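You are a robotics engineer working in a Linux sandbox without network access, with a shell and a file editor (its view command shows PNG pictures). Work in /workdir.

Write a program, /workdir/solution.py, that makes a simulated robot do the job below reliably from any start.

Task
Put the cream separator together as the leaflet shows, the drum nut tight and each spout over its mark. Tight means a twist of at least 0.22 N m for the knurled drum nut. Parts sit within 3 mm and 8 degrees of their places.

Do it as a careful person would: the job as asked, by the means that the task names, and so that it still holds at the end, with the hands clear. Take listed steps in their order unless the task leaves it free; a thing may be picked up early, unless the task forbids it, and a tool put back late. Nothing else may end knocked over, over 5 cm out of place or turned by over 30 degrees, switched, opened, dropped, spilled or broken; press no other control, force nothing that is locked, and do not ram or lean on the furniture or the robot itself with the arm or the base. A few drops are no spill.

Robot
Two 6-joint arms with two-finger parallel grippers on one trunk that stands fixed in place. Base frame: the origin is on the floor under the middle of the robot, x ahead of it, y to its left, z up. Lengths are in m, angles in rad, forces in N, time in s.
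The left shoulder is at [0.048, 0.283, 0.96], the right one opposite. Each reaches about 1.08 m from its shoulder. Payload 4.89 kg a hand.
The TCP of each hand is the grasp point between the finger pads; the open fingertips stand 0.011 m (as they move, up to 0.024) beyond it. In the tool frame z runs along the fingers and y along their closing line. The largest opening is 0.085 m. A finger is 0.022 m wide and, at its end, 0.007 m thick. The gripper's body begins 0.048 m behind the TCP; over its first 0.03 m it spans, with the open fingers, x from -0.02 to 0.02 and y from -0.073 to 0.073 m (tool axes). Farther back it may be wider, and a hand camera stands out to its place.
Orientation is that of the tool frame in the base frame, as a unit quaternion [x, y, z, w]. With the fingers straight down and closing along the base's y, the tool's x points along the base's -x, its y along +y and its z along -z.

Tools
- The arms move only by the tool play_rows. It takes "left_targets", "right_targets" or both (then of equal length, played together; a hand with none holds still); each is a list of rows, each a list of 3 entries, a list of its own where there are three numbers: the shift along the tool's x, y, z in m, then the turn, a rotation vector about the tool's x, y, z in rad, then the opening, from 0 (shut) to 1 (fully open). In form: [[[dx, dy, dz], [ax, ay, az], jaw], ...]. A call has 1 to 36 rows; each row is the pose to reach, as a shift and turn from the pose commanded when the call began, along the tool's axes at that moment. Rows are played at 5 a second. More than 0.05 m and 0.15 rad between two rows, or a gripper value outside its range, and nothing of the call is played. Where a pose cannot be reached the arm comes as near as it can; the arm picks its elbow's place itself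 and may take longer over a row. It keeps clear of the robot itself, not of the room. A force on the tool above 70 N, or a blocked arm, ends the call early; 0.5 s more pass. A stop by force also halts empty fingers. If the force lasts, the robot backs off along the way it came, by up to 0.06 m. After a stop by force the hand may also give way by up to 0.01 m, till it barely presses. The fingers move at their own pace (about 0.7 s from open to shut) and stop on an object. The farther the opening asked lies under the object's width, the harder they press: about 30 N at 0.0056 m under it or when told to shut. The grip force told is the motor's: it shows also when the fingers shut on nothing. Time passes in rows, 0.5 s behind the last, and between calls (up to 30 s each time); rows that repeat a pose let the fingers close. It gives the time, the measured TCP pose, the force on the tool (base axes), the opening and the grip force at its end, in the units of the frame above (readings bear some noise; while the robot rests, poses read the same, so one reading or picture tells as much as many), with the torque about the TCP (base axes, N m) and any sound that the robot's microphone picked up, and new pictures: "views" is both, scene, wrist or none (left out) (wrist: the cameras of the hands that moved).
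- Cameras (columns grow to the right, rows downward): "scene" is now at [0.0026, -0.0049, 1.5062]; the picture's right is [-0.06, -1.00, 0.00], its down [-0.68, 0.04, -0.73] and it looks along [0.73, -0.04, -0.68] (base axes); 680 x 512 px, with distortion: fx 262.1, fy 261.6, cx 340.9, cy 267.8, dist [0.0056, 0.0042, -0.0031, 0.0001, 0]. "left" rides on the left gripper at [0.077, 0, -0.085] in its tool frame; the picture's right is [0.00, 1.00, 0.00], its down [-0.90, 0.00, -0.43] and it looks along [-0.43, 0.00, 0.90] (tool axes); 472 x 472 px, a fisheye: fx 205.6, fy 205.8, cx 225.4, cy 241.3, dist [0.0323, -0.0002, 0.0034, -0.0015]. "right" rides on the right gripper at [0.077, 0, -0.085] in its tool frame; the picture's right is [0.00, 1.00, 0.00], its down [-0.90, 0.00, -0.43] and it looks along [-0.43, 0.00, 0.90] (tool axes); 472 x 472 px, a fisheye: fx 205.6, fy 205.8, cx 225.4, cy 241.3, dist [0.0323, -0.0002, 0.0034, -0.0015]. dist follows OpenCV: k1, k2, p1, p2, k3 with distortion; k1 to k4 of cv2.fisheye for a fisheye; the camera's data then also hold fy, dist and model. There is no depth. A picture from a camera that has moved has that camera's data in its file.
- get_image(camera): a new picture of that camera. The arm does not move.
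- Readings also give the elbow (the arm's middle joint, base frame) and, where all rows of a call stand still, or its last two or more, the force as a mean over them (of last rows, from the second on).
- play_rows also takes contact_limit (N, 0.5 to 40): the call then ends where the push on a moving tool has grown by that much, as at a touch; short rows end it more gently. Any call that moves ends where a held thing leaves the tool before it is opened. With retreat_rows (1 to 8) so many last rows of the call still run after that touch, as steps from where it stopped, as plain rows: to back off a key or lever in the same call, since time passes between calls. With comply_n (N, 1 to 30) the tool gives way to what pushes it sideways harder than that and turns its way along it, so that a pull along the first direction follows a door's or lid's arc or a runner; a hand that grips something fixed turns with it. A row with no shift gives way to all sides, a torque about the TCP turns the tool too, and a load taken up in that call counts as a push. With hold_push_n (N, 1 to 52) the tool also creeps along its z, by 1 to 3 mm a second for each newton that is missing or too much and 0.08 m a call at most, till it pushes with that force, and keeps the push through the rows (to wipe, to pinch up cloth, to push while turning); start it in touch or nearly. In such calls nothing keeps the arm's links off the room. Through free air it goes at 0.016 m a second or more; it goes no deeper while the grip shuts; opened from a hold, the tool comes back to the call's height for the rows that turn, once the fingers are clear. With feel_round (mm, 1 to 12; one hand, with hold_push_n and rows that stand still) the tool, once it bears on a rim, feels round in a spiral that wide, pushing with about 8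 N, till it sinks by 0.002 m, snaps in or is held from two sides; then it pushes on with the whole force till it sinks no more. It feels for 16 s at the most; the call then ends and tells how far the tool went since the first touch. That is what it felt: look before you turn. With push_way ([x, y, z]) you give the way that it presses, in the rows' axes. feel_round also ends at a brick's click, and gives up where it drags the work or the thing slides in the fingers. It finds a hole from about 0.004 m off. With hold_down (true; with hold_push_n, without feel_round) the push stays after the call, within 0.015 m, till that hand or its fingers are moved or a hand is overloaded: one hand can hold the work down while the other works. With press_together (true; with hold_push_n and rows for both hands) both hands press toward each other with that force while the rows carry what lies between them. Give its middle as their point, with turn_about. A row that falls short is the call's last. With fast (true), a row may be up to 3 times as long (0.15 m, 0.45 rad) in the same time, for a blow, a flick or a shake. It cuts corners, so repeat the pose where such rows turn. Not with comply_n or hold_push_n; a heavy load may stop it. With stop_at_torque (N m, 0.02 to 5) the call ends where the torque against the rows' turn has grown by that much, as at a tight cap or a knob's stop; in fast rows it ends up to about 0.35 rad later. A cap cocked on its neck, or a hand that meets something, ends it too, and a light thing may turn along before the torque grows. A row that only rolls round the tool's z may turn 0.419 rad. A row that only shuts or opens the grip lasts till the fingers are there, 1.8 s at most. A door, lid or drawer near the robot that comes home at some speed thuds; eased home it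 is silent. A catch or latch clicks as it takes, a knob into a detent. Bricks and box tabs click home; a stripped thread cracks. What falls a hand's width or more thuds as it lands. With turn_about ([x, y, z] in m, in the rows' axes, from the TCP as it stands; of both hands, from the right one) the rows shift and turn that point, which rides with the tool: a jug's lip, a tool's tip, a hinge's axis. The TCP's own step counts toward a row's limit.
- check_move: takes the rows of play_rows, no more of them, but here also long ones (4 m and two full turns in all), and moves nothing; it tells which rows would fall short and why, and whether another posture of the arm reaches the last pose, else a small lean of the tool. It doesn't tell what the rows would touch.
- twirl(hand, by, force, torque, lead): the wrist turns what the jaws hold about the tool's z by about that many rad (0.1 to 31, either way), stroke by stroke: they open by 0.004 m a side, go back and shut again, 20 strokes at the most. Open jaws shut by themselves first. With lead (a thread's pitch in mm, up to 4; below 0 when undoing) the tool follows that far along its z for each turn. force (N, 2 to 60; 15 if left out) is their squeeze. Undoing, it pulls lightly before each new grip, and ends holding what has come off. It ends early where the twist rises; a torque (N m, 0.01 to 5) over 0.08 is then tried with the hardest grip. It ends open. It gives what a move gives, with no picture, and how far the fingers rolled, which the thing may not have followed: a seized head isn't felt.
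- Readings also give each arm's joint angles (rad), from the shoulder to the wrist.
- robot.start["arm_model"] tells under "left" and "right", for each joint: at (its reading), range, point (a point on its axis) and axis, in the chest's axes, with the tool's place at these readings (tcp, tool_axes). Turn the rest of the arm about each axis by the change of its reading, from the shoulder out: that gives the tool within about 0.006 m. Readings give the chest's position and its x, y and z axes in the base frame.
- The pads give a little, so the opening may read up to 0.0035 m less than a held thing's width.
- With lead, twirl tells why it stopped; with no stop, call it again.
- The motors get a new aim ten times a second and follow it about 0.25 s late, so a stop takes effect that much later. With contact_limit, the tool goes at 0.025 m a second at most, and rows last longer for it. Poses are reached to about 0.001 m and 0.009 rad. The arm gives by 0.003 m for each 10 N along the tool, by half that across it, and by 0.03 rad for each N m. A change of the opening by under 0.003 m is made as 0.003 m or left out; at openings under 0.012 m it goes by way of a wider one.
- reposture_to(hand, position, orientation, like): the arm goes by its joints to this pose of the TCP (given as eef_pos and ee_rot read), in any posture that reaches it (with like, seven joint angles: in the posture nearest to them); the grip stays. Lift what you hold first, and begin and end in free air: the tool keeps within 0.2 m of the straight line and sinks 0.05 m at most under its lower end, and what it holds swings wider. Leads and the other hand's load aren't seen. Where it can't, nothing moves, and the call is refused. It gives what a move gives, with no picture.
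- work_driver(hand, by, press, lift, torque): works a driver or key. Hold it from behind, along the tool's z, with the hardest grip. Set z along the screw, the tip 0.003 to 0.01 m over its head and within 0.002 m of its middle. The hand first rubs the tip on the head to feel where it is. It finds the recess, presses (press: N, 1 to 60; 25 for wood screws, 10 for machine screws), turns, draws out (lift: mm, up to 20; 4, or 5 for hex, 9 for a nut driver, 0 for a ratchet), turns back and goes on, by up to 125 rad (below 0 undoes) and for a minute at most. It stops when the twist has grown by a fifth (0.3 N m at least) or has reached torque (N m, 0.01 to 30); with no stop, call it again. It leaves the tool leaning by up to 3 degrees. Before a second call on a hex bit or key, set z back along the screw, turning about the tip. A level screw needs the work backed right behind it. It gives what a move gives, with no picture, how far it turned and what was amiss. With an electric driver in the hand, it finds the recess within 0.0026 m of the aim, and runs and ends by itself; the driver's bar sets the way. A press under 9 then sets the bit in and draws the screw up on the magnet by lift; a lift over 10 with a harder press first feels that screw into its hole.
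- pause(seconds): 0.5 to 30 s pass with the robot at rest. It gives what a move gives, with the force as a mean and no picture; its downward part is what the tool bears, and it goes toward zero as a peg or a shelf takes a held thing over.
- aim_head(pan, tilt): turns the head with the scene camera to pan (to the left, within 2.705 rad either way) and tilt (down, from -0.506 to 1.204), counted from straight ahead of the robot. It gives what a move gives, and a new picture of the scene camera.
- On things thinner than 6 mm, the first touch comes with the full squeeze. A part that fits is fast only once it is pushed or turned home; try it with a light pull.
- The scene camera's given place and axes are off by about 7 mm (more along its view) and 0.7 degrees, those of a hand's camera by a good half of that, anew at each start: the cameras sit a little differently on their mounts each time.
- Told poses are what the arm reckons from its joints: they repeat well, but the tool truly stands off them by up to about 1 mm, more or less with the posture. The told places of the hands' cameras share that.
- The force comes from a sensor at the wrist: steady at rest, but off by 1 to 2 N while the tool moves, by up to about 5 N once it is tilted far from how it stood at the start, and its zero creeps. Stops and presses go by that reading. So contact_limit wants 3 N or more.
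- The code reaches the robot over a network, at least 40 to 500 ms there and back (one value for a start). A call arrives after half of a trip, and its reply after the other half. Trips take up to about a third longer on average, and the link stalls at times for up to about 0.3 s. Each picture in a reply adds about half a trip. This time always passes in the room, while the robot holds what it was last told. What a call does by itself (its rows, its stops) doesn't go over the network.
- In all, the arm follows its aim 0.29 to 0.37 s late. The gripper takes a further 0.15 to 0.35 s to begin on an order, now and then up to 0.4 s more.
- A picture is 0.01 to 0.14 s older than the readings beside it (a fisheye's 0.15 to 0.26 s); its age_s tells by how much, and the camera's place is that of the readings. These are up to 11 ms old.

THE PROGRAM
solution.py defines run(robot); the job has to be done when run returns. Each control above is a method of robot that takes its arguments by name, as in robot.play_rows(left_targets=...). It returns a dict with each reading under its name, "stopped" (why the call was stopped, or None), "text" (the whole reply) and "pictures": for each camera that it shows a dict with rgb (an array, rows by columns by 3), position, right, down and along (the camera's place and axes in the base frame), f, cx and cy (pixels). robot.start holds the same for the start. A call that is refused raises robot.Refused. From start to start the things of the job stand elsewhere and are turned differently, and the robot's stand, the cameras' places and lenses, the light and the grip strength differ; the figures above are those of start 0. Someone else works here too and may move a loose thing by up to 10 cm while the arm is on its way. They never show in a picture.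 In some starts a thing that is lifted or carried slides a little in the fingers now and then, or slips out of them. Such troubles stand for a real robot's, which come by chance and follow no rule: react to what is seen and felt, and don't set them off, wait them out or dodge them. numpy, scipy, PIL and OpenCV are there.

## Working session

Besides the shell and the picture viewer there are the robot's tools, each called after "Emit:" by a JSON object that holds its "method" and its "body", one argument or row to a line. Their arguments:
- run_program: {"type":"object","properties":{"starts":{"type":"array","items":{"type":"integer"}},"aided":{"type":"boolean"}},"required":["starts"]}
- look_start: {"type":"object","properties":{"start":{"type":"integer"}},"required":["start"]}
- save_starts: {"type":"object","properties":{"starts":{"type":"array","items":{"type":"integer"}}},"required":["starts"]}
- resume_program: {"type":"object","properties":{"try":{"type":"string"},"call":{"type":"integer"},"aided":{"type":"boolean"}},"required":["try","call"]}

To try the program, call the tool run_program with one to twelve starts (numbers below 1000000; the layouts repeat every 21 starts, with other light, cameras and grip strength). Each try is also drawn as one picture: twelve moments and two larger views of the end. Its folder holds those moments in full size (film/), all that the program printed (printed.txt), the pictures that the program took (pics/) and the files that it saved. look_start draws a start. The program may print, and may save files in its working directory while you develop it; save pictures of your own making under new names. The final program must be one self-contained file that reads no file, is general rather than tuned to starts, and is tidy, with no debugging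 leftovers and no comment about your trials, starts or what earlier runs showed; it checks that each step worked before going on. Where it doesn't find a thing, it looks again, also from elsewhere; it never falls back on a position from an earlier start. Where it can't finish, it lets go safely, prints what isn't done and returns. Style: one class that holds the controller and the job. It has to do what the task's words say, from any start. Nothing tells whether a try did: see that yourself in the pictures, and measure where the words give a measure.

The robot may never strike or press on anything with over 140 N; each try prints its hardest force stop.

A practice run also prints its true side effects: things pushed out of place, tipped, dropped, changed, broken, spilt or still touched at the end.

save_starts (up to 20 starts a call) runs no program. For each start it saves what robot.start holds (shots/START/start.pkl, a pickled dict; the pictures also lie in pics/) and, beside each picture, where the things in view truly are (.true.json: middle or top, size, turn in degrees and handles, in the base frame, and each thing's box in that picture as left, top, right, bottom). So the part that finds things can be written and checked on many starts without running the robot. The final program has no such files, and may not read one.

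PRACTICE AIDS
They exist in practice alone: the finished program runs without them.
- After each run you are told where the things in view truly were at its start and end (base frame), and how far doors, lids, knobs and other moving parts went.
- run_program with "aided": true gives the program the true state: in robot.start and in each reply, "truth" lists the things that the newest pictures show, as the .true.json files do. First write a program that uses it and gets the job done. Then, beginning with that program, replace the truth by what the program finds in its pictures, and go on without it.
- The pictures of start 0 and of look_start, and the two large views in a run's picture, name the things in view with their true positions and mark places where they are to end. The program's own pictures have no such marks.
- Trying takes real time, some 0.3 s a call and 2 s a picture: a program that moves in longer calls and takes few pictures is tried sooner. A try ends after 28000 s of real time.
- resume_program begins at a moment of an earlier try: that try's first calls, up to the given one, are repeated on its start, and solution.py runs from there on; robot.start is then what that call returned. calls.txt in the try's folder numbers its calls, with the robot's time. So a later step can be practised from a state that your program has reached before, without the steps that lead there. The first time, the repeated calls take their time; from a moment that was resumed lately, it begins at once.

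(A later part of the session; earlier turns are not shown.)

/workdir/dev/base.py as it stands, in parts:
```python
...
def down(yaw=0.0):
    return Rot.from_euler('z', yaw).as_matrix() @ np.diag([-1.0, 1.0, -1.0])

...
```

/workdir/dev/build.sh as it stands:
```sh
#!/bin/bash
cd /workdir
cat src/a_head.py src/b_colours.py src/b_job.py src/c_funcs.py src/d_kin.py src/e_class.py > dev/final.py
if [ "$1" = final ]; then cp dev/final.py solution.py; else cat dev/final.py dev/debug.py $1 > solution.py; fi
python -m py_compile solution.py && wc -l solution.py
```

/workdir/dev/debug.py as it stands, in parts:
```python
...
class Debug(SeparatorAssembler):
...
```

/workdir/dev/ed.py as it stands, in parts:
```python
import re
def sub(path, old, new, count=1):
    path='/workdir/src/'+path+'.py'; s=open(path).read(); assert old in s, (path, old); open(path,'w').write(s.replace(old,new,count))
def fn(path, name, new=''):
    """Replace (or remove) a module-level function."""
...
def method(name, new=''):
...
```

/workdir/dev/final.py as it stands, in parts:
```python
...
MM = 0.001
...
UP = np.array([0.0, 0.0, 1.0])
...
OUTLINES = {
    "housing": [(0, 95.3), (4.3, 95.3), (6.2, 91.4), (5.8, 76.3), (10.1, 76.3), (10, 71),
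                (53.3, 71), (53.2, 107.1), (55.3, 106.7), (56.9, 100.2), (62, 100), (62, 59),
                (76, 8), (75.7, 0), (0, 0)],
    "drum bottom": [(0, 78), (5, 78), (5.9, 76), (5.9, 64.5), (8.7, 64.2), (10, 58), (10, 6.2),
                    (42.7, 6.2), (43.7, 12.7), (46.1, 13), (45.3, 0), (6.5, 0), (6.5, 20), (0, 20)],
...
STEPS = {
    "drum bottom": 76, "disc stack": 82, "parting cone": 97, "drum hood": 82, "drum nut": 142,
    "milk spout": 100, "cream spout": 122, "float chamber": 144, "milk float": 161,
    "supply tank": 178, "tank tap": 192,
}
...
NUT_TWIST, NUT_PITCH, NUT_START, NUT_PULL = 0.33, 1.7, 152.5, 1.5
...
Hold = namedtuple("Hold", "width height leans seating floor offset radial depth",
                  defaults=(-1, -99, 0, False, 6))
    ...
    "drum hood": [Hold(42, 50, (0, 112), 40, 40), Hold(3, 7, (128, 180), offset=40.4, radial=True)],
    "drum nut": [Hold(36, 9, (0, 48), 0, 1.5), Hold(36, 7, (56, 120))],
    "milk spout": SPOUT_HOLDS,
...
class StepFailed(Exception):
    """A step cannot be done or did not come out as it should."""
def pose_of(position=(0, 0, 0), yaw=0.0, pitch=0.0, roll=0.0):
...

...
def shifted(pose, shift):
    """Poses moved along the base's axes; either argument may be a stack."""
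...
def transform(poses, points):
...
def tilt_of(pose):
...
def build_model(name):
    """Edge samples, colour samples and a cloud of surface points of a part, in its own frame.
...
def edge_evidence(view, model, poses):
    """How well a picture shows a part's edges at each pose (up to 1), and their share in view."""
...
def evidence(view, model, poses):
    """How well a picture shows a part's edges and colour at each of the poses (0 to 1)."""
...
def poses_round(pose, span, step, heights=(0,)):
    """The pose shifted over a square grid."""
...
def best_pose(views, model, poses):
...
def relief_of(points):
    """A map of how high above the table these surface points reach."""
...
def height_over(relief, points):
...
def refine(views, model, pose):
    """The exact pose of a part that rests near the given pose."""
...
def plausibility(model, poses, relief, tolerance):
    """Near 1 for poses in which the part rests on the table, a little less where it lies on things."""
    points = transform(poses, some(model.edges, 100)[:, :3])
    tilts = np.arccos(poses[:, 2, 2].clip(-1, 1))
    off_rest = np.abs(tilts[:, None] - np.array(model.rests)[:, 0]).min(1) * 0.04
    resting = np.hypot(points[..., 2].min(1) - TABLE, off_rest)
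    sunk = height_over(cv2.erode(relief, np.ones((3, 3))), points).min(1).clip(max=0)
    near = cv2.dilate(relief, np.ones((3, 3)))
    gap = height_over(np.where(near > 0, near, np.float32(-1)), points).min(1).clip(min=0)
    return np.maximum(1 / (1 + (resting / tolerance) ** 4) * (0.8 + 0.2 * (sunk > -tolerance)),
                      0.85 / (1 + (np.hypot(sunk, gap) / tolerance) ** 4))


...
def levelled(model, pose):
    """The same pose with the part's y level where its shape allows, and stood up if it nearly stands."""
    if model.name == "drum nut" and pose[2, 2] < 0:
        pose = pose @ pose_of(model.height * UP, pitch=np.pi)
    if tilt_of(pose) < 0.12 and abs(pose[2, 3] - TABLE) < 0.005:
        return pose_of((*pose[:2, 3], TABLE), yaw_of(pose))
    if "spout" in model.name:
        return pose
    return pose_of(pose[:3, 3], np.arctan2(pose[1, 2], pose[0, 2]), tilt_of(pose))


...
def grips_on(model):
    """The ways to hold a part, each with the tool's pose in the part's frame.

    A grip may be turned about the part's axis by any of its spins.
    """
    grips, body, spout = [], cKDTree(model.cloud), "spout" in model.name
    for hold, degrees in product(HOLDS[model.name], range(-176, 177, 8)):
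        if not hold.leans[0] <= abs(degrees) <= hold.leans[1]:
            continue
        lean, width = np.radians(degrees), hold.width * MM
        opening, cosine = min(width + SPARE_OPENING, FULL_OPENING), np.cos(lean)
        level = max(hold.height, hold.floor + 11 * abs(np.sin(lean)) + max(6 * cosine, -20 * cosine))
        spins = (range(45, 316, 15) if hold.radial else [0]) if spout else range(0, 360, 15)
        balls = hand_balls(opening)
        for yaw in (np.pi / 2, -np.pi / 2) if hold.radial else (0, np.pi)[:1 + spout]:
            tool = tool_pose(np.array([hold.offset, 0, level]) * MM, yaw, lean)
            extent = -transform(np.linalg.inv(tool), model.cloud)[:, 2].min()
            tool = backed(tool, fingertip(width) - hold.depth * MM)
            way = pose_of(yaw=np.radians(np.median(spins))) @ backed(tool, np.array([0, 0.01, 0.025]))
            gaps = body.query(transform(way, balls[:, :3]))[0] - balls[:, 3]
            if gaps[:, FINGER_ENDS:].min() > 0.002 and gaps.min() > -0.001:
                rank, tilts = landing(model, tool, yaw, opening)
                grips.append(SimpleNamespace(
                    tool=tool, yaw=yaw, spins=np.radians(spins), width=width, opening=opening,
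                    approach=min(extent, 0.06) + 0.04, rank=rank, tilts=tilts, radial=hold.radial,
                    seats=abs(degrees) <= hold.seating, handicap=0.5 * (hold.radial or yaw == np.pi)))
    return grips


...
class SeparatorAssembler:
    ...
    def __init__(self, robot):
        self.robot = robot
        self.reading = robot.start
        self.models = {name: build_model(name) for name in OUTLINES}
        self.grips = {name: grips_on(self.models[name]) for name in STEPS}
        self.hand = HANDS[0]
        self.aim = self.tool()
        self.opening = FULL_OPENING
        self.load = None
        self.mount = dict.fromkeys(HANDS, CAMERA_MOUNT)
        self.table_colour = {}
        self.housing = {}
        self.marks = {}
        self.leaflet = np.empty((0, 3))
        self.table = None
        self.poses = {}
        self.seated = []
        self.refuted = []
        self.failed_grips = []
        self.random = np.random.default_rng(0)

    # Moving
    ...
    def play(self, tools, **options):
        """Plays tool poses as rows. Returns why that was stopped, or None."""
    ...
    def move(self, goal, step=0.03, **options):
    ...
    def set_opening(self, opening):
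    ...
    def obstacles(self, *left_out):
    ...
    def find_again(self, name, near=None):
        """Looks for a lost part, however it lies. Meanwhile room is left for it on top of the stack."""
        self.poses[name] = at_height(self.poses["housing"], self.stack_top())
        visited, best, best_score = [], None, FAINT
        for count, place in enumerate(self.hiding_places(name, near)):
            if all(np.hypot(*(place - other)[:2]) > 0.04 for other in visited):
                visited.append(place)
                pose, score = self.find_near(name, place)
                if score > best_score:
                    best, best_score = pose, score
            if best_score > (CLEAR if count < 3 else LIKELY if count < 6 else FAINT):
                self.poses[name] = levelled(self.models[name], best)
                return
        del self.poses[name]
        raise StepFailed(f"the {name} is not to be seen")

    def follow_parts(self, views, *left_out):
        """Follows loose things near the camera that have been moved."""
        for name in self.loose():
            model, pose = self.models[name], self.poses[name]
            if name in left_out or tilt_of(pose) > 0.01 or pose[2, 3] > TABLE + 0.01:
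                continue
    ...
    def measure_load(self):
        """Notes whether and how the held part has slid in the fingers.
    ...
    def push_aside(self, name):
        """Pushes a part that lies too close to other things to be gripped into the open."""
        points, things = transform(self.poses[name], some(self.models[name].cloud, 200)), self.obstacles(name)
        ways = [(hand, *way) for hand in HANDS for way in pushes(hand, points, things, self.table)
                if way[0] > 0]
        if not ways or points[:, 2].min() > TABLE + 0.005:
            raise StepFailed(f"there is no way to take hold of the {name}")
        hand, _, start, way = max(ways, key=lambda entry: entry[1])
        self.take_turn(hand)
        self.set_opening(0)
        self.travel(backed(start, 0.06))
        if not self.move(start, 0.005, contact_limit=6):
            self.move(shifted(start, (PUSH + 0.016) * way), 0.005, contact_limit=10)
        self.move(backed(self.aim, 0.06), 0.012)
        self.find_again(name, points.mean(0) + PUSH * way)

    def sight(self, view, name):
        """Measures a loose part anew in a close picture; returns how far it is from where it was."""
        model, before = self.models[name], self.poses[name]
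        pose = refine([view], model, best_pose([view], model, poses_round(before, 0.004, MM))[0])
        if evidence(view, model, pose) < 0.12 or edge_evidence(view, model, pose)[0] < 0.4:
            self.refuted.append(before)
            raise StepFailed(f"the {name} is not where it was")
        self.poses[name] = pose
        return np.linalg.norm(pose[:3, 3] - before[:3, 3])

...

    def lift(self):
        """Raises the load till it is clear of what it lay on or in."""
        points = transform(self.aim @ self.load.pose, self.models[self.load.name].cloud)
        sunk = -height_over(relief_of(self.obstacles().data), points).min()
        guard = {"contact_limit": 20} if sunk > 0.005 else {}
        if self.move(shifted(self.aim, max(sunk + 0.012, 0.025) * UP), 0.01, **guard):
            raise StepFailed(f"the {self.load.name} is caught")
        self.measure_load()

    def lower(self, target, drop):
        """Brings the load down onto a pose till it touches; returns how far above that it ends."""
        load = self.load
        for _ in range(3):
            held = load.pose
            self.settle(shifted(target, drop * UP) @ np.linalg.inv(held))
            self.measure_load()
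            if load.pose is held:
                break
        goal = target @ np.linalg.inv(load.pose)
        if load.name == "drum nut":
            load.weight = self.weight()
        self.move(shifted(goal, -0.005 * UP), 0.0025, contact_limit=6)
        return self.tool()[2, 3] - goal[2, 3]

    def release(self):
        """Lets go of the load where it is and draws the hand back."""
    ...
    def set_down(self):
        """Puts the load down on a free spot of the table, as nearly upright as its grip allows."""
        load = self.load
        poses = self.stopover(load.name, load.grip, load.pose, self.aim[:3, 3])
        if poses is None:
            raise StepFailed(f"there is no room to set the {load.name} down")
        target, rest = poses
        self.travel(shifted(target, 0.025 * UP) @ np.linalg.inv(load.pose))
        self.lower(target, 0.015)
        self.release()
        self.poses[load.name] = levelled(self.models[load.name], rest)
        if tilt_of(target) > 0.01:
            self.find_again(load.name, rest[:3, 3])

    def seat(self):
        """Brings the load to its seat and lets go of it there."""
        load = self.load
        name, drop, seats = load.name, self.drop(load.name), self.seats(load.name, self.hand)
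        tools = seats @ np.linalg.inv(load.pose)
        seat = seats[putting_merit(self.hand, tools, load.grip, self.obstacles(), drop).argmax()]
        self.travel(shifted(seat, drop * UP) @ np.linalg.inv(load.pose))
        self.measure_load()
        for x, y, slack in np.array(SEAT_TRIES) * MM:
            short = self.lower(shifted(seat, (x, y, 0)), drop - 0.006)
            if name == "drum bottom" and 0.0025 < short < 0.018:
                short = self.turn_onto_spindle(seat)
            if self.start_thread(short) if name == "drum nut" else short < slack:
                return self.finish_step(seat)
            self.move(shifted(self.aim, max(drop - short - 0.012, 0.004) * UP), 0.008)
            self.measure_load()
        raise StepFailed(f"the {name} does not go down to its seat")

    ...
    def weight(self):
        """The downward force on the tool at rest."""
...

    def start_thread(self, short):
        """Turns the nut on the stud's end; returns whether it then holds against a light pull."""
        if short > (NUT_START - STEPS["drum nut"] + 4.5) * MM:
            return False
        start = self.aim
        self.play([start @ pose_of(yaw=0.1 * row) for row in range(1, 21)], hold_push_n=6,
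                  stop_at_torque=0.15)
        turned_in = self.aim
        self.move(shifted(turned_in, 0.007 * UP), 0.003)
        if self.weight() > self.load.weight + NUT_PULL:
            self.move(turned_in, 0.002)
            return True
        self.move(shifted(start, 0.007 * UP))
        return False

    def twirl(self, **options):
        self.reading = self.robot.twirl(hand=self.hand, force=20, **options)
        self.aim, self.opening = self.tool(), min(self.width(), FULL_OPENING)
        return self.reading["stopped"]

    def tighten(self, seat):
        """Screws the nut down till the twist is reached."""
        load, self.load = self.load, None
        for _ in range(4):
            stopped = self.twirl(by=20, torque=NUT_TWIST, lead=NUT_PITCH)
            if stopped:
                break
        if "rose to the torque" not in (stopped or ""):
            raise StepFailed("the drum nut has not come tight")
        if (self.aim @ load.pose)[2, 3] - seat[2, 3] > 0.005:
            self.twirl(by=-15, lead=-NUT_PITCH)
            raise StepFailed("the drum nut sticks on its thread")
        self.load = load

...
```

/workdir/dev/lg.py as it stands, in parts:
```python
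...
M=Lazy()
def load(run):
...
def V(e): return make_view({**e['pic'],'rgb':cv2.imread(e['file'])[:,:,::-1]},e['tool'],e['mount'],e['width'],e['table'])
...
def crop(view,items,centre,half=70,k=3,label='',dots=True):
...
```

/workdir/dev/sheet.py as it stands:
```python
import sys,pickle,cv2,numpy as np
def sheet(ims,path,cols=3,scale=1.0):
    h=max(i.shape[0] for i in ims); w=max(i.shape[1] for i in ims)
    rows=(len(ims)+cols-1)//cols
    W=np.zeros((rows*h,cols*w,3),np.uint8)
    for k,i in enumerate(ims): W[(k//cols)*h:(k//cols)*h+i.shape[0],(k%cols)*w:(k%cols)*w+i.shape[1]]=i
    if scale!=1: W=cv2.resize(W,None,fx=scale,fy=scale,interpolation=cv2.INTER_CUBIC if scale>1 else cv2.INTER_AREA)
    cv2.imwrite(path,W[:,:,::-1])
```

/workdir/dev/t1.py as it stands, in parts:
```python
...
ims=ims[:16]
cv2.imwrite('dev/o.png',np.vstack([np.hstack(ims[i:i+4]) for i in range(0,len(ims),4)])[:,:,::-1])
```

```bash
cd /workdir; export OMP_NUM_THREADS=1; cat > /tmp/e1.py <<'E'
exec(open('/workdir/dev/ed.py').read())
sub('b_job','''Hold(36, 7, (56, 120))],''','''Hold(36, 7, (56, 120)), Hold(36, 1, (128, 180))],''')
sub('c_funcs','''    if model.name == "drum nut" and pose[2, 2] < 0:
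        pose = pose @ pose_of(model.height * UP, pitch=np.pi)
''','')
sub('c_funcs','''    resting = np.hypot(points''','''    if "spout" in model.name:  # Its channel may prop it up at any tilt.
        off_rest = np.minimum(off_rest, 0.7 * tolerance)
    resting = np.hypot(points''')
sub('e_class','''        self.failed_grips = []
''','''        self.failed_grips = []
        self.nut_axis = UP
''')
sub('e_class','''                self.poses[name] = levelled(self.models[name], best)
                return
        del self.poses[name]
        raise StepFailed(f"the {name} is not to be seen")
''','''                break
        else:
            del self.poses[name]
            raise StepFailed(f"the {name} is not to be seen")
        if name == "drum nut" and best[:3, 2] @ (self.nut_axis + 0.3 * UP) < 0:  # Its faces look alike.
            best = best @ pose_of(self.models[name].height * UP, pitch=np.pi)
        self.poses[name] = levelled(self.models[name], best)
''')
sub('e_class','edge_evidence(view, model, pose)[0] < 0.4:','edge_evidence(view, model, pose)[0] < 0.32:')
method('lift','''
    def lift(self):
        """Raises the load till it is clear of what it lay on or in; what overhangs it is left alone."""
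        start, name, things = self.aim, self.load.name, self.obstacles().data
        points = transform(start @ self.load.pose, self.models[name].cloud)
        sunk = -height_over(relief_of(things[things[:, 2] < points[:, 2].max() + 0.03]), points).min()
        guard = {"contact_limit": 20} if sunk > 0.005 else {}
        if self.move(shifted(start, max(sunk + 0.012, 0.025) * UP), 0.01, **guard):
            self.move(start, 0.005, contact_limit=20)
            self.release()
            raise StepFailed(f"the {name} is caught")
        self.measure_load()
''')
sub('e_class','''        if tilt_of(target) > 0.01:
''','''        if load.name == "drum nut":
            self.nut_axis = rest[:3, 2]
        if tilt_of(target) > 0.01:
''')
method('start_thread','''
    def start_thread(self, short):
        """Turns the nut on the stud's end; returns whether it then holds against a light pull."""
        if short > (NUT_START - STEPS["drum nut"] + 4.5) * MM:
            return False
        start = self.aim
        self.play([start @ pose_of(yaw=0.1 * row) for row in range(1, 21)], hold_push_n=6,
                  stop_at_torque=0.15)
        turned_in = self.aim
        if short + (turned_in - start)[2, 3] < 0.004:
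            self.put_nut_aside()
        self.move(shifted(turned_in, 0.007 * UP), 0.003)
        if self.weight() > self.load.weight + NUT_PULL:
            self.move(turned_in, 0.002)
            return True
        self.move(shifted(start, 0.007 * UP))
        return False

    def put_nut_aside(self):
        """Takes off a nut that slides freely on the stud, as it does when it is upside down."""
        self.lift()
        self.set_down()
        self.nut_axis = -UP
        raise StepFailed("the drum nut is upside down")
''')
sub('e_class','''                break
        if "rose to the torque" not in (stopped or ""):
''','''                break
        else:
            self.set_opening(0)
            self.load = load
            self.put_nut_aside()
        if "rose to the torque" not in stopped:
''')
E
python /tmp/e1.py; cat > dev/nutflip.py <<'E'


plain_find, plain_note = Debug.find_parts, Debug.note_seated


def flipping_find(s, views, names):
    plain_find(s, views, names)
    s.poses['drum nut'] = s.poses['drum nut'] @ pose_of(0.014 * UP, pitch=np.pi); s.nut_axis = -UP


def stopping_note(s, name, seat):
    plain_note(s, name, seat)
    if name == 'drum nut': raise KeyError('done')


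Debug.find_parts, Debug.note_seated = flipping_find, stopping_note
SPARE_ATTEMPTS = 6
E
dev/build.sh dev/nutflip.py; cat > /tmp/t.py <<'E'
exec(open('dev/lg.py').read())
m=M['drum nut']; print(np.degrees(m.rests))
for g in grips_on(m): print(round(180-np.degrees(tilt_of(g.tool))),g.rank,np.degrees(g.tilts[:1]).round(), end='; ')
E
python /tmp/t.py
```

```text
1989 solution.py
[[  0.  69.]
 [ 89. 109.]
 [180. 180.]]
48 0 [[0. 0.]]; 40 0 [[0. 0.]]; 32 0 [[0. 0.]]; 24 0 [[0. 0.]]; 16 0 [[0. 0.]]; 8 0 [[0. 0.]]; 0 0 [[0. 0.]]; 8 0 [[0. 0.]]; 16 0 [[0. 0.]]; 24 0 [[0. 0.]]; 32 0 [[0. 0.]]; 40 0 [[0. 0.]]; 48 0 [[21.  0.]]; 120 0 [[-55.  -0.]]; 112 0 [[-55.  -0.]]; 104 0 [[-45.  -0.]]; 96 0 [[-34.  -0.]]; 88 0 [[-34.  -0.]]; 80 0 [[-21.  -0.]]; 72 0 [[-21.  -0.]]; 64 0 [[-21.  -0.]]; 56 0 [[-21.  -0.]]; 56 0 [[21.  0.]]; 64 0 [[21.  0.]]; 72 0 [[34.  0.]]; 80 0 [[34.  0.]]; 88 0 [[45.  0.]]; 96 0 [[55.  0.]]; 104 0 [[55.  0.]]; 112 1 [[89. 89.]]; 120 1 [[89. 89.]]; 176 2 [[180. 180.]]; 168 1 [[-105.  -89.]]; 160 1 [[-95. -89.]]; 152 1 [[-89. -89.]]; 144 1 [[-89. -89.]]; 136 1 [[-89. -89.]]; 128 1 [[-89. -89.]]; 128 1 [[89. 89.]]; 136 1 [[89. 89.]]; 144 1 [[95. 89.]]; 152 1 [[102.  89.]]; 160 2 [[180. 180.]]; 168 2 [[180. 180.]]; 176 2 [[180. 180.]]; 
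```

Emit:
{"method": "run_program", "body": {
  "starts": [1,3,4,6,8,9],
  "aided": true
}}

```text
start 1: the program ran to its end; ended at 897 s after 364 calls; force stops 0; side effects: none; picture: runs/020_start1/film.png
truly, at the start (base frame, m): drum bottom middle [0.753, 0.2, 0.779], turned 4.0 degrees; disc stack middle [0.703, 0.082, 0.764], turned -127.0 degrees; parting cone middle [0.658, 0.498, 0.758], turned 126.0 degrees; drum hood middle [0.936, 0.073, 0.77], turned 162.0 degrees; milk spout middle [0.647, -0.167, 0.754], turned -42.0 degrees; cream spout middle [1.012, 0.281, 0.754], turned -107.0 degrees; float chamber middle [0.846, -0.244, 0.76], turned -7.0 degrees; milk float middle [0.79, 0.464, 0.752], turned 11.0 degrees; supply tank middle [0.901, -0.455, 0.781], turned 66.0 degrees; tank tap middle [0.631, -0.344, 0.785], turned -63.0 degrees; knurled drum nut middle [0.623, 0.275, 0.747], turned 108.0 degrees
truly, at the end (base frame, m): drum bottom middle [0.8, 0.0, 0.855], turned -38.0 degrees; drum hood middle [0.8, 0.001, 0.852], turned 160.0 degrees; milk spout middle [0.647, -0.167, 0.754], turned -42.0 degrees; cream spout middle [1.012, 0.281, 0.754], turned -107.0 degrees; float chamber middle [0.846, -0.244, 0.76], turned -7.0 degrees; milk float middle [0.79, 0.464, 0.752], turned 11.0 degrees; supply tank middle [0.901, -0.455, 0.781], turned 66.0 degrees; tank tap middle [0.631, -0.344, 0.785], turned -63.0 degrees; knurled drum nut middle [0.8, 0.0, 0.889], turned 166.0 degrees; leaflet middle [1.143, -0.075, 0.873], turned -89.0 degrees; tap holder middle [0.695, -0.39, 0.756], turned -90.0 degrees
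Trying again: the drum nut slipped out of the fingers.
Trying again: the drum nut is upside down.
^
  File "solution.py", line 1654, in seat
    return self.finish_step(seat)
           ~~~~~~~~~~~~~~~~^^^^^^
  File "solution.py", line 1887, in finish_step
    super().finish_step(seat)
    ~~~~~~~~~~~~~~~~~~~^^^^^^
  File "solution.py", line 1667, in finish_step
    self.note_seated(name, seat)
    ~~~~~~~~~~~~~~~~^^^^^^^^^^^^
  File "solution.py", line 1985, in stopping_note
    if name == 'drum nut': raise KeyError('done')
                           ^^^^^^^^^^^^^^^^^^^^^^
KeyError: 'done'

seated 5 calls 364 time 896.7 real 1342

start 3: the program ran to its end; ended at 886 s after 344 calls; force stops 0; side effects: none; picture: runs/020_start3/film.png
truly, at the start (base frame, m): drum bottom middle [0.836, 0.144, 0.779], turned 70.0 degrees; disc stack middle [0.975, 0.091, 0.764], turned -38.0 degrees; parting cone middle [0.701, 0.41, 0.758], turned -84.0 degrees; drum hood middle [0.654, -0.008, 0.77], turned 109.0 degrees; milk spout middle [0.716, -0.236, 0.754], turned -109.0 degrees; cream spout middle [1.044, 0.327, 0.754], turned -18.0 degrees; float chamber middle [0.933, -0.176, 0.76], turned -122.0 degrees; milk float middle [0.87, 0.522, 0.752], turned 148.0 degrees; supply tank middle [0.86, -0.471, 0.781], turned -108.0 degrees; tank tap middle [0.948, -0.312, 0.785], turned 41.0 degrees; knurled drum nut middle [0.856, 0.317, 0.747], turned 21.0 degrees; tap holder middle [0.695, -0.39, 0.756], turned -90.0 degrees
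truly, at the end (base frame, m): drum bottom middle [0.8, 0.0, 0.855], turned 84.0 degrees; drum hood middle [0.8, 0.0, 0.852], turned 106.0 degrees; milk spout middle [0.716, -0.236, 0.754], turned -109.0 degrees; cream spout middle [1.044, 0.327, 0.754], turned -18.0 degrees; float chamber middle [0.933, -0.176, 0.76], turned -122.0 degrees; milk float middle [0.87, 0.522, 0.752], turned 148.0 degrees; supply tank middle [0.86, -0.471, 0.781], turned -108.0 degrees; tank tap middle [0.948, -0.312, 0.785], turned 41.0 degrees; knurled drum nut middle [0.8, 0.0, 0.889], turned -78.0 degrees; leaflet middle [1.15, -0.104, 0.873], turned -91.0 degrees; tap holder middle [0.695, -0.39, 0.756], turned -90.0 degrees
Trying again: the drum nut is upside down.
^
  File "solution.py", line 1654, in seat
    return self.finish_step(seat)
           ~~~~~~~~~~~~~~~~^^^^^^
  File "solution.py", line 1887, in finish_step
    super().finish_step(seat)
    ~~~~~~~~~~~~~~~~~~~^^^^^^
  File "solution.py", line 1667, in finish_step
    self.note_seated(name, seat)
    ~~~~~~~~~~~~~~~~^^^^^^^^^^^^
  File "solution.py", line 1985, in stopping_note
    if name == 'drum nut': raise KeyError('done')
                           ^^^^^^^^^^^^^^^^^^^^^^
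KeyError: 'done'

seated 5 calls 344 time 886.1 real 1314

start 4: the program ran to its end; ended at 943 s after 395 calls; force stops 0; side effects: none; picture: runs/020_start4/film.png
truly, at the start (base frame, m): drum bottom middle [0.953, -0.057, 0.779], turned -24.0 degrees; disc stack middle [0.804, 0.156, 0.764], turned 84.0 degrees; parting cone middle [0.648, 0.327, 0.758], turned -32.0 degrees; drum hood middle [0.641, -0.061, 0.77], turned 108.0 degrees; milk spout middle [0.695, -0.303, 0.754], turned -38.0 degrees; cream spout middle [1.023, 0.126, 0.754], turned 108.0 degrees; float chamber middle [0.949, -0.292, 0.76], turned 96.0 degrees; milk float middle [0.751, 0.059, 0.752], turned 137.0 degrees; supply tank middle [0.862, -0.568, 0.781], turned 117.0 degrees; tank tap middle [0.974, -0.397, 0.785], turned 42.0 degrees; knurled drum nut middle [0.854, 0.338, 0.747], turned -42.0 degrees; tap holder middle [0.695, -0.49, 0.756], turned -90.0 degrees
truly, at the end (base frame, m): drum bottom middle [0.8, -0.1, 0.855], turned 84.0 degrees; parting cone middle [0.8, -0.101, 0.855], turned -72.0 degrees; drum hood middle [0.8, -0.1, 0.852], turned 87.0 degrees; milk spout middle [0.695, -0.303, 0.754], turned -38.0 degrees; cream spout middle [1.023, 0.126, 0.754], turned 108.0 degrees; float chamber middle [0.949, -0.292, 0.76], turned 96.0 degrees; milk float middle [0.751, 0.059, 0.752], turned 137.0 degrees; supply tank middle [0.862, -0.568, 0.781], turned 117.0 degrees; tank tap middle [0.974, -0.397, 0.785], turned 42.0 degrees; knurled drum nut middle [0.8, -0.1, 0.889], turned 2.0 degrees; leaflet middle [1.145, -0.247, 0.873], turned -90.0 degrees
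Trying again: the drum nut is upside down.
^
  File "solution.py", line 1654, in seat
    return self.finish_step(seat)
           ~~~~~~~~~~~~~~~~^^^^^^
  File "solution.py", line 1887, in finish_step
    super().finish_step(seat)
    ~~~~~~~~~~~~~~~~~~~^^^^^^
  File "solution.py", line 1667, in finish_step
    self.note_seated(name, seat)
    ~~~~~~~~~~~~~~~~^^^^^^^^^^^^
  File "solution.py", line 1985, in stopping_note
    if name == 'drum nut': raise KeyError('done')
                           ^^^^^^^^^^^^^^^^^^^^^^
KeyError: 'done'

seated 5 calls 395 time 942.6 real 1394

start 6: the program ran to its end; ended at 939 s after 359 calls; force stops 0; side effects: none; picture: runs/020_start6/film.png
truly, at the start (base frame, m): drum bottom middle [0.662, 0.189, 0.779], turned 83.0 degrees; disc stack middle [0.661, -0.028, 0.764], turned -99.0 degrees; parting cone middle [0.67, 0.402, 0.758], turned -14.0 degrees; drum hood middle [0.778, 0.132, 0.77], turned 6.0 degrees; milk spout middle [0.7, -0.22, 0.754], turned 5.0 degrees; cream spout middle [0.927, 0.274, 0.754], turned -171.0 degrees; float chamber middle [0.862, -0.289, 0.76], turned -90.0 degrees; milk float middle [0.981, 0.087, 0.752], turned -81.0 degrees; supply tank middle [0.869, -0.533, 0.781], turned 162.0 degrees; tank tap middle [0.611, -0.356, 0.75], turned -155.0 degrees; knurled drum nut middle [1.057, 0.152, 0.747], turned 172.0 degrees; tap holder middle [0.663, -0.404, 0.756], turned -119.0 degrees
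truly, at the end (base frame, m): drum bottom middle [0.8, -0.05, 0.855], turned 82.0 degrees; drum hood middle [0.8, -0.05, 0.852], turned -18.0 degrees; milk spout middle [0.7, -0.22, 0.754], turned 5.0 degrees; cream spout middle [0.927, 0.274, 0.754], turned -171.0 degrees; float chamber middle [0.862, -0.289, 0.76], turned -90.0 degrees; milk float middle [0.981, 0.087, 0.752], turned -81.0 degrees; supply tank middle [0.869, -0.533, 0.781], turned 162.0 degrees; tank tap middle [0.611, -0.356, 0.75], turned -155.0 degrees; knurled drum nut middle [0.8, -0.05, 0.889], turned 71.0 degrees; leaflet middle [1.141, -0.146, 0.873], turned -90.0 degrees; tap holder middle [0.663, -0.404, 0.756], turned -119.0 degrees
Trying again: the drum nut is upside down.
^
  File "solution.py", line 1654, in seat
    return self.finish_step(seat)
           ~~~~~~~~~~~~~~~~^^^^^^
  File "solution.py", line 1887, in finish_step
    super().finish_step(seat)
    ~~~~~~~~~~~~~~~~~~~^^^^^^
  File "solution.py", line 1667, in finish_step
    self.note_seated(name, seat)
    ~~~~~~~~~~~~~~~~^^^^^^^^^^^^
  File "solution.py", line 1985, in stopping_note
    if name == 'drum nut': raise KeyError('done')
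                           ^^^^^^^^^^^^^^^^^^^^^^
KeyError: 'done'

seated 5 calls 359 time 938.4 real 1351

start 8: the program ran to its end; ended at 886 s after 336 calls; force stops 0; side effects: none; picture: runs/020_start8/film.png
truly, at the start (base frame, m): drum bottom middle [0.956, 0.113, 0.779], turned -132.0 degrees; disc stack middle [0.656, 0.289, 0.764], turned 72.0 degrees; parting cone middle [0.741, 0.452, 0.758], turned 110.0 degrees; drum hood middle [0.839, 0.248, 0.77], turned -95.0 degrees; milk spout middle [0.674, -0.073, 0.754], turned 173.0 degrees; cream spout middle [1.021, 0.307, 0.754], turned 111.0 degrees; float chamber middle [0.888, -0.124, 0.76], turned -8.0 degrees; milk float middle [0.929, 0.464, 0.752], turned -45.0 degrees; supply tank middle [0.864, -0.353, 0.781], turned -55.0 degrees; tank tap middle [0.692, -0.406, 0.785], turned 177.0 degrees; knurled drum nut middle [0.703, 0.174, 0.747], turned 80.0 degrees; tap holder middle [0.695, -0.34, 0.756], turned -90.0 degrees
truly, at the end (base frame, m): drum bottom middle [0.8, 0.05, 0.855], turned -158.0 degrees; drum hood middle [0.8, 0.05, 0.852], turned -108.0 degrees; milk spout middle [0.674, -0.073, 0.754], turned 173.0 degrees; cream spout middle [1.021, 0.307, 0.754], turned 111.0 degrees; float chamber middle [0.888, -0.124, 0.76], turned -8.0 degrees; milk float middle [0.929, 0.464, 0.752], turned -45.0 degrees; supply tank middle [0.864, -0.353, 0.781], turned -55.0 degrees; tank tap middle [0.692, -0.406, 0.785], turned 177.0 degrees; knurled drum nut middle [0.8, 0.05, 0.889], turned 107.0 degrees; leaflet middle [1.143, -0.084, 0.873], turned -91.0 degrees; tap holder middle [0.695, -0.34, 0.756], turned -90.0 degrees
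Trying again: the drum nut is upside down.
^
  File "solution.py", line 1654, in seat
    return self.finish_step(seat)
           ~~~~~~~~~~~~~~~~^^^^^^
  File "solution.py", line 1887, in finish_step
    super().finish_step(seat)
    ~~~~~~~~~~~~~~~~~~~^^^^^^
  File "solution.py", line 1667, in finish_step
    self.note_seated(name, seat)
    ~~~~~~~~~~~~~~~~^^^^^^^^^^^^
  File "solution.py", line 1985, in stopping_note
    if name == 'drum nut': raise KeyError('done')
                           ^^^^^^^^^^^^^^^^^^^^^^
KeyError: 'done'

seated 5 calls 336 time 885.5 real 1326

start 9: the program ran to its end; ended at 722 s after 250 calls; force stops 0; side effects: none; picture: runs/020_start9/film.png
truly, at the start (base frame, m): drum bottom middle [0.708, 0.2, 0.779], turned 155.0 degrees; disc stack middle [0.855, 0.229, 0.764], turned 97.0 degrees; parting cone middle [0.827, 0.524, 0.758], turned 133.0 degrees; drum hood middle [0.858, 0.119, 0.77], turned 94.0 degrees; milk spout middle [0.696, -0.033, 0.754], turned 176.0 degrees; cream spout middle [1.103, 0.292, 0.754], turned 107.0 degrees; float chamber middle [0.711, -0.255, 0.76], turned -11.0 degrees; milk float middle [0.839, 0.333, 0.752], turned 60.0 degrees; supply tank middle [0.961, -0.344, 0.781], turned 105.0 degrees; tank tap middle [0.809, -0.424, 0.785], turned 31.0 degrees; knurled drum nut middle [0.762, 0.349, 0.747], turned -36.0 degrees
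truly, at the end (base frame, m): drum bottom middle [0.85, 0.0, 0.855], turned 144.0 degrees; drum hood middle [0.85, 0.0, 0.852], turned 111.0 degrees; milk spout middle [0.696, -0.033, 0.754], turned 176.0 degrees; cream spout middle [1.103, 0.292, 0.754], turned 107.0 degrees; float chamber middle [0.711, -0.255, 0.76], turned -11.0 degrees; milk float middle [0.839, 0.333, 0.752], turned 60.0 degrees; supply tank middle [0.961, -0.344, 0.781], turned 105.0 degrees; tank tap middle [0.809, -0.424, 0.785], turned 31.0 degrees; knurled drum nut middle [0.85, 0.0, 0.889], turned 173.0 degrees; leaflet middle [1.192, -0.158, 0.873], turned -93.0 degrees; tap holder middle [0.745, -0.39, 0.756], turned -90.0 degrees
Trying again: the drum nut slipped out of the fingers.
^
  File "solution.py", line 1654, in seat
    return self.finish_step(seat)
           ~~~~~~~~~~~~~~~~^^^^^^
  File "solution.py", line 1887, in finish_step
    super().finish_step(seat)
    ~~~~~~~~~~~~~~~~~~~^^^^^^
  File "solution.py", line 1667, in finish_step
    self.note_seated(name, seat)
    ~~~~~~~~~~~~~~~~^^^^^^^^^^^^
  File "solution.py", line 1985, in stopping_note
    if name == 'drum nut': raise KeyError('done')
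                           ^^^^^^^^^^^^^^^^^^^^^^
KeyError: 'done'

seated 5 calls 250 time 721.9 real 1115
```

```bash
cd /workdir; ls shots | tr '\n' ' '; python - <<'E'
import json,glob
for d in sorted(glob.glob('/workdir/shots/*'),key=lambda s:int(s.split('/')[-1])):
    seen={}
    for f in glob.glob(d+'/pics/*.true.json'):
        j=json.load(open(f)); j=j if isinstance(j,list) else j.get('things',j.get('truth'))
        for t in j: seen[t['name']]=t
    print(d.split('/')[-1],[(k,t['tilt']) for k,t in seen.items() if t.get('tilt',0)>2], end=' | ')
E
grep -E "tank tap|found" runs/020_start6/trace.txt | head -8 | cut -c1-200; python dev/sum.py 020 | cut -c1-330
```

```text
0 1 10 11 12 13 14 15 16 17 18 19 2 3 4 5 6 7 8 9 0 [] | 1 [] | 2 [] | 3 [] | 4 [] | 5 [] | 6 [('tank tap', 85)] | 7 [] | 8 [] | 9 [] | 10 [] | 11 [] | 12 [] | 13 [] | 14 [] | 15 [] | 16 [] | 17 [] | 18 [] | 19 [] | #40 t=86 found 12.5s missing ['tank tap']
#40 t=86 FIND AGAIN tank tap None
#66 t=149   locate tank tap 0.37 [-156.8 -338.6    3.2] tilt 83.5 yaw 130 true [-189.2 -306.1  -10. ] tilt 85 yaw -245.0 38.7s
#66 t=149 FOUND tank tap [-156.8 -338.6    3.2] tilt 83.5 yaw 135 true [-189.2 -306.1  -10. ] tilt 85 yaw -245.0
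020_start1 seated 5 easy 0
  #210 drum nut r123 z77: <.55 -142,161,0/1 T?> l0w36l0^0 put !is upside down <.59 -111,110,1/1 T-111,110,0/180> l2w36l160^20 <.43 -100,110,18/91 T-107,107,-7/90> put l1w36l80^11 <.60 -109,113,1/1 ok> put l0w36l0^0 OK
  if name == 'drum nut': raise KeyError('done')
  KeyError: 'done'
020_start3 seated 5 easy 0
  #233 !is upside down <.58 -111,110,1/0 T?> l2w36l160^20 <.47 -101,113,19/89 T-106,110,-7/90> put l1w36l80^9 <.59 -112,111,1/1 ok> put l0w36l0^0 OK
  if name == 'drum nut': raise KeyError('done')
  KeyError: 'done'
020_start4 seated 5 easy 0
  #283 !is upside down <.56 -140,60,13/179 T?> r2w36l160^19 <.44 -137,69,18/90 T-137,63,-7/90> put r1w36l88^2 <.57 -141,67,0/1 ok> put r0w36l0^0 OK
  if name == 'drum nut': raise KeyError('done')
  KeyError: 'done'
020_start6 seated 5 easy 0
  #253 !is upside down <.59 -142,70,13/179 T-142,70,0/180> l2w36l160^20 <.38 -145,72,17/90 T-141,77,-7/90> put l1w36l80^10 <.62 -139,73,0/1 ok> put l0w36l0^0 OK
  if name == 'drum nut': raise KeyError('done')
  KeyError: 'done'
020_start8 seated 5 easy 0
  #231 !is upside down <.60 40,150,-1/1 T?> l2w36l160^21 <.43 49,159,17/90 T47,152,-8/90> put l1w36l96^6 <.61 41,155,0/0 ok> put l0w36l0^0 OK
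  if name == 'drum nut': raise KeyError('done')
  KeyError: 'done'
020_start9 seated 5 easy 0
  #143 drum nut r376 z44: <.56 -97,384,14/179 T?> l2w36l160^19 <.46 -94,388,19/89 T-97,382,-6/90> put l1w36l80^9 <.56 -102,384,1/1 ok> put l0w36l0^0 OK
  if name == 'drum nut': raise KeyError('done')
  KeyError: 'done'
```

Emit:
{"method": "look_start", "body": {
  "start": 6
}}

```text
time: 0.0
left_eef_pos: [0.7063, 0.2867, 1.0267]
left_ee_rot: [0.0, 1.0, -0.001, 0.001]
left_contact_force: [0.0, 0.0, 0.0]
left_wrist_torque: [0.0, 0.0, 0.0]
left_gripper_width: 0.0851
left_grasp_force: 0.1
left_joint angles: [-0.002, 0.393, 0.0, 1.393, 1.787, 1.569, -0.002]
left_elbow: [0.2228, 0.4129, 1.353]
right_eef_pos: [0.6457, -0.3982, 1.1294]
right_ee_rot: [0.0, 1.0, 0.0, 0.0]
right_contact_force: [0.0, 0.0, 0.0]
right_wrist_torque: [0.0, 0.0, 0.0]
right_gripper_width: 0.0851
right_grasp_force: 0.1
right_joint angles: [-0.194, 0.187, 0.0, 1.401, 1.588, 1.571, -0.194]
right_elbow: [0.139, -0.428, 1.3782]
chest position: [-0.0001, 0.0, 0.9601]
chest axes: [[1.0, 0.0, 0.0], [0.0, 1.0, 0.0], [0.0, 0.0, 1.0]]
head pan, tilt: [0.019, 0.787]
pictures: runs/021_start6/pics/000_scene.png, runs/021_start6/pics/000_right.png, runs/021_start6/pics/000_left.png
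```

View /workdir/runs/021_start6/pics/000_right.png

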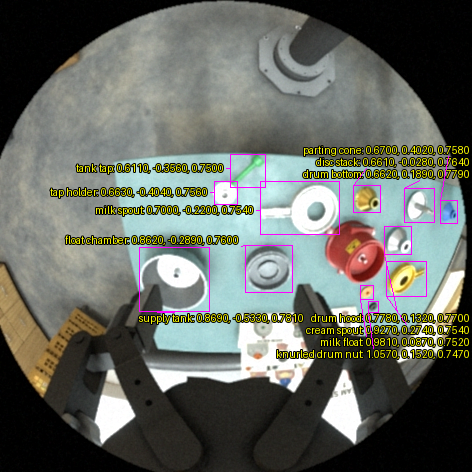

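```bash
cd /workdir; export OMP_NUM_THREADS=1; cat > /tmp/t.py <<'E'
exec(open('dev/lg.py').read())
ims=[]; S=[]
m=M['tank tap']
for run in ('019_start6','019_start8','019_start9','019_start11','019_start1','019_start5'):
    L=load(run)
    es=[e for e in L if 'tank tap' in e['poses'] and tilt_of(e['poses']['tank tap'])>1 and e['poses']['tank tap'][2,3]<0.76 and 'approach' in e['why'][:25]][:1]
    for e in es:
        v=V(e); p=refine([v],m,best_pose([v],m,poses_round(e['poses']['tank tap'],0.004,MM))[0]); S.append((v,p))
        ims.append(crop(v,[(m,p)],(p@(0,0,0.045,1))[:3],half=65,k=3.5,label=run+' %.2f'%edge_evidence(v,m,p)[0]))
cv2.imwrite('dev/o.png',np.hstack(ims[:3])[:,:,::-1])
for r in (4.4,4.8,5.2,5.6,6.0):
    OUTLINES['tank tap']=[(0, 90), (11, 90), (12.9, 88), (12.9, 74), (r, 72), (r, 2), (r-1.2, 0), (0, 0)]
    mm=build_model('tank tap'); print(r,np.array([edge_evidence(v,mm,refine([v],mm,p))[0] for v,p in S]))
E
timeout 500 python /tmp/t.py
```

```text
4.4 [0.   0.43 0.46 0.39 0.42 0.58]
4.8 [0.   0.44 0.46 0.42 0.44 0.57]
5.2 [0.   0.46 0.49 0.48 0.48 0.56]
5.6 [0.   0.49 0.49 0.48 0.48 0.56]
6.0 [0.   0.51 0.52 0.51 0.53 0.56]
```

View /workdir/dev/o.png

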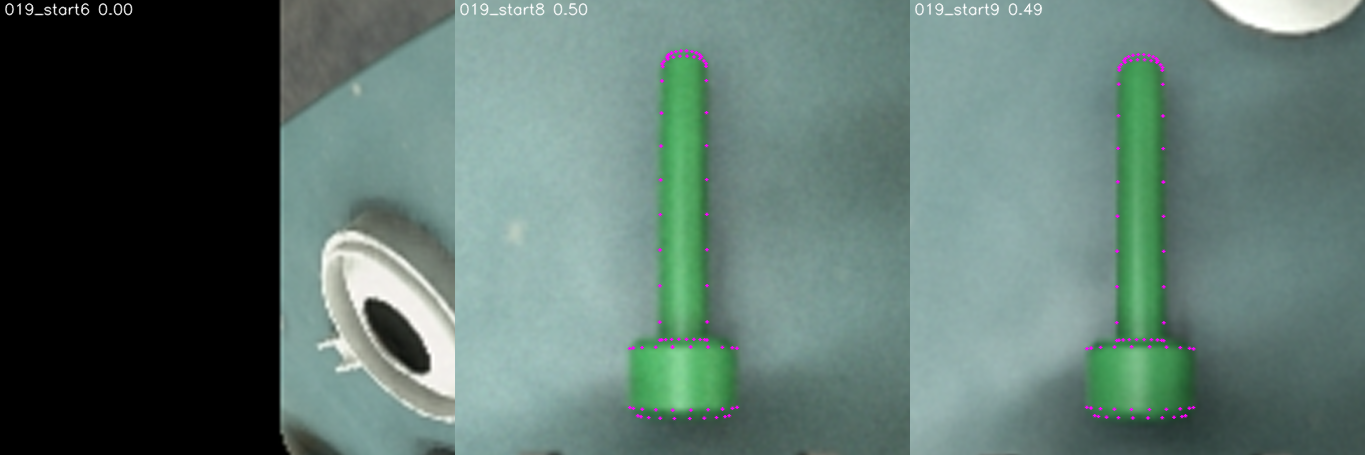

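```bash
cd /workdir; export OMP_NUM_THREADS=1; cat > /tmp/e1.py <<'E'
exec(open('/workdir/dev/ed.py').read())
sub('e_class','''        if evidence(view, model, pose) < 0.12 or edge_evidence(view, model, pose)[0] < 0.32:
''','''        if evidence(view, model, pose) < max(0.12, 0.45 - edge_evidence(view, model, pose)[0]):
''')
E
python /tmp/e1.py; cp -r src dev/src_v6; awk 'length>100 {print FILENAME":"FNR": "$0}' src/*.py | sed 's#src/##'
```

```text
b_job.py:12: # A way to hold a part, in mm and degrees: the width, the height of the grip point, the least and the
b_job.py:13: # greatest lean against the part's axis, the greatest lean with which it can be seated, the height of
b_job.py:28:     "float chamber": [Hold(58, 25.5, (0, 48), 24, 18.5), Hold(4, 1, (128, 180), offset=60, radial=True)],
b_job.py:30:     "supply tank": [Hold(19.5, 26, (0, 24), 24, 16), Hold(4, 1, (128, 180), offset=60, radial=True)],
b_job.py:38: SEAT_TRIES = [(0, 0, 4.5), (0, 0, 4.5), (1.2, 0, 4.5), (-1.2, 0, 4.5), (0, 1.2, 4.5), (0, -1.2, 4.5),
c_funcs.py:102:     """The tilts at which a part rests on the table, each with the tilt up to which it falls back."""
c_funcs.py:204:     """For each pixel of a hand's camera, how far it sees before the hand or the lens rim ends it."""
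c_funcs.py:425:     """The part's pose, turned so that its channel, if it has one, lies where the pictures show it."""
c_funcs.py:434:     wall = transform(housing, LABEL_RADIUS * outward + np.arange(0.076, 0.098, 0.002)[:, None, None] * UP)
c_funcs.py:439:         weight = np.maximum(facing - 0.15, 0) * (sample(view.depth, pixels, cv2.INTER_NEAREST) > distance)
c_funcs.py:519:     """How well the pictures agree that there is the part's colour, not the table's, at the points."""
c_funcs.py:531:     """For a grid of spots, how likely the part is to lie there, on the table or on the ground given."""
c_funcs.py:586:     """Random poses near centre, where the part's colour shows: at rest, or dropped on what is there."""
c_funcs.py:611:     """Near 1 for poses in which the part rests on the table, a little less where it lies on things."""
c_funcs.py:632:         places[order[ranges[order] == index]] = np.arange((ranges == index).sum()) / (lead + 1e-3) ** 2
c_funcs.py:647:         return agreement(rough, coarse, poses) * plausibility(body, poses, relief, 0.003 + 0.005 * step)
c_funcs.py:654:         poses = fittest(poses, scores, count)[:, None] @ middle @ nudge(steps) @ np.linalg.inv(middle)
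c_funcs.py:657:     poses = [*fittest(poses, scores, 8), *(group[agreement(views, body, group).argmax()] for group in guesses)]
c_funcs.py:683:     points += across * (((pixels - here) * normal).sum(1) / ((beside - here) * normal).sum(1))[:, None]
c_funcs.py:709:     """The same pose with the part's y level where its shape allows, and stood up if it nearly stands."""
d_kin.py:4:     """For tool poses: the reach to spare, the wrist's angles, the arm's heading and balls round it."""
d_kin.py:19:     roll = np.arctan2(-(outward * tools[..., :3, 1]).sum(-1), -(outward * tools[..., :3, 0]).sum(-1))
d_kin.py:34:     finger = [(0.007, half + 0.0035, tip - 0.004, 0.004), (-0.007, half + 0.0035, tip - 0.004, 0.004),
d_kin.py:75:     """Places and angles (heading, pitch, roll) of tool poses; the heading is as the wrist has it."""
d_kin.py:128:     """Random curved paths on which an outline, in the tool's frame, just clears what is below it."""
d_kin.py:146:     """How badly a load would fall, summed over a path: from high up, onto things or off the table."""
d_kin.py:155:     paths = (path_through(hand, [start, *corners, goal]) for corners in detours(start, goal, random))
d_kin.py:185:     """The part on the table at each of the tilts, tipped about the closing line of a grip at yaw."""
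d_kin.py:202:         usable = (gaps.min(1) > 0.0015) & (gaps[:, FINGER_ENDS:].min(1) > 0.006) & (tools[:, 2, 2] < -0.05)
d_kin.py:219:         level = max(hold.height, hold.floor + 11 * abs(np.sin(lean)) + max(6 * cosine, -20 * cosine))
d_kin.py:226:             way = pose_of(yaw=np.radians(np.median(spins))) @ backed(tool, np.array([0, 0.01, 0.025]))
d_kin.py:233:                     seats=abs(degrees) <= hold.seating, handicap=0.5 * (hold.radial or yaw == np.pi)))
d_kin.py:251:     return merit(hand, np.array(ways + [tools, shifted(tools, 0.01 * UP)]), grip.opening, things).min(0)
e_class.py:171:         """Whether the part could stand at each of the spots: on the table and not in another thing."""
e_class.py:227:         """Looks at a place from all sides; returns the likeliest pose of the part and its evidence."""
e_class.py:245:         """Looks for a lost part, however it lies. Meanwhile room is left for it on top of the stack."""
e_class.py:259:         if name == "drum nut" and best[:3, 2] @ (self.nut_axis + 0.3 * UP) < 0:  # Its faces look alike.
e_class.py:282:         spread = SLIDE_SPREAD * ((0.01, 0.01, 1, 0.01, 0.01, 0.01) if load.name == "drum nut" else 1)
e_class.py:295:         return np.hypot(*offset[:2]) < 0.003 and offset[2] < slack and max(tilt_of(pose), abs(turn)) < 0.09
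e_class.py:300:         fits = np.array([fit_freely(views, model, shifted(seat, height * UP)) for height in (0, 0.005, 0.01)])
e_class.py:305:         """Looks the stack over. A part that is out of place counts as loose again, with all above it."""
e_class.py:311:         of_top = [view for view in views if edge_evidence(view, self.models[top], self.poses[top])[1] > 0.3]
e_class.py:349:         A grip's detour is 0 if it seats the part, else 1 more than the rank of the rest it leads to.
e_class.py:366:                 values -= 0.8 * np.arccos(np.minimum(-tools[:, 2, 2], 1)) + 3 * np.abs(tools[:, 2, 1])
e_class.py:374:                         tool=np.linalg.inv(pose) @ tools[best], yaw=grip.yaw + grip.spins[usable[best]]))
e_class.py:387:         slack = {hand: arm_posture(hand, shifted(tool_pose(0.06 * UP), spots)).slack for hand in HANDS}
e_class.py:393:             poses, rests = (shifted(turned(pose, all_round(15), (0, 0, 0)), group[:, None]).reshape(-1, 4, 4)
e_class.py:395:             gaps = things.query(transform(rests, some(model.cloud, 100)), distance_upper_bound=0.04)[0]
e_class.py:417:         points, things = transform(self.poses[name], some(self.models[name].cloud, 200)), self.obstacles(name)
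e_class.py:432:         """Measures a loose part anew in a close picture; returns how far it is from where it was."""
e_class.py:482:         """Raises the load till it is clear of what it lay on or in; what overhangs it is left alone."""
e_class.py:485:         sunk = -height_over(relief_of(things[things[:, 2] < points[:, 2].max() + 0.03]), points).min()
e_class.py:550:         """Lets go of the load on its seat, the nut after tightening it, and sees that it sits there."""
e_class.py:656:         """The last of the leaflet's parts that lie loose on the stack, or else the one that is due."""
e_class.py:663:         """After a mishap with a part: frees the hand and sees where that part and the stack's are."""
e_class.py:665:             near = (self.poses[name] if name in self.seated else self.poses.pop(name, self.tool()))[:3, 3]
```

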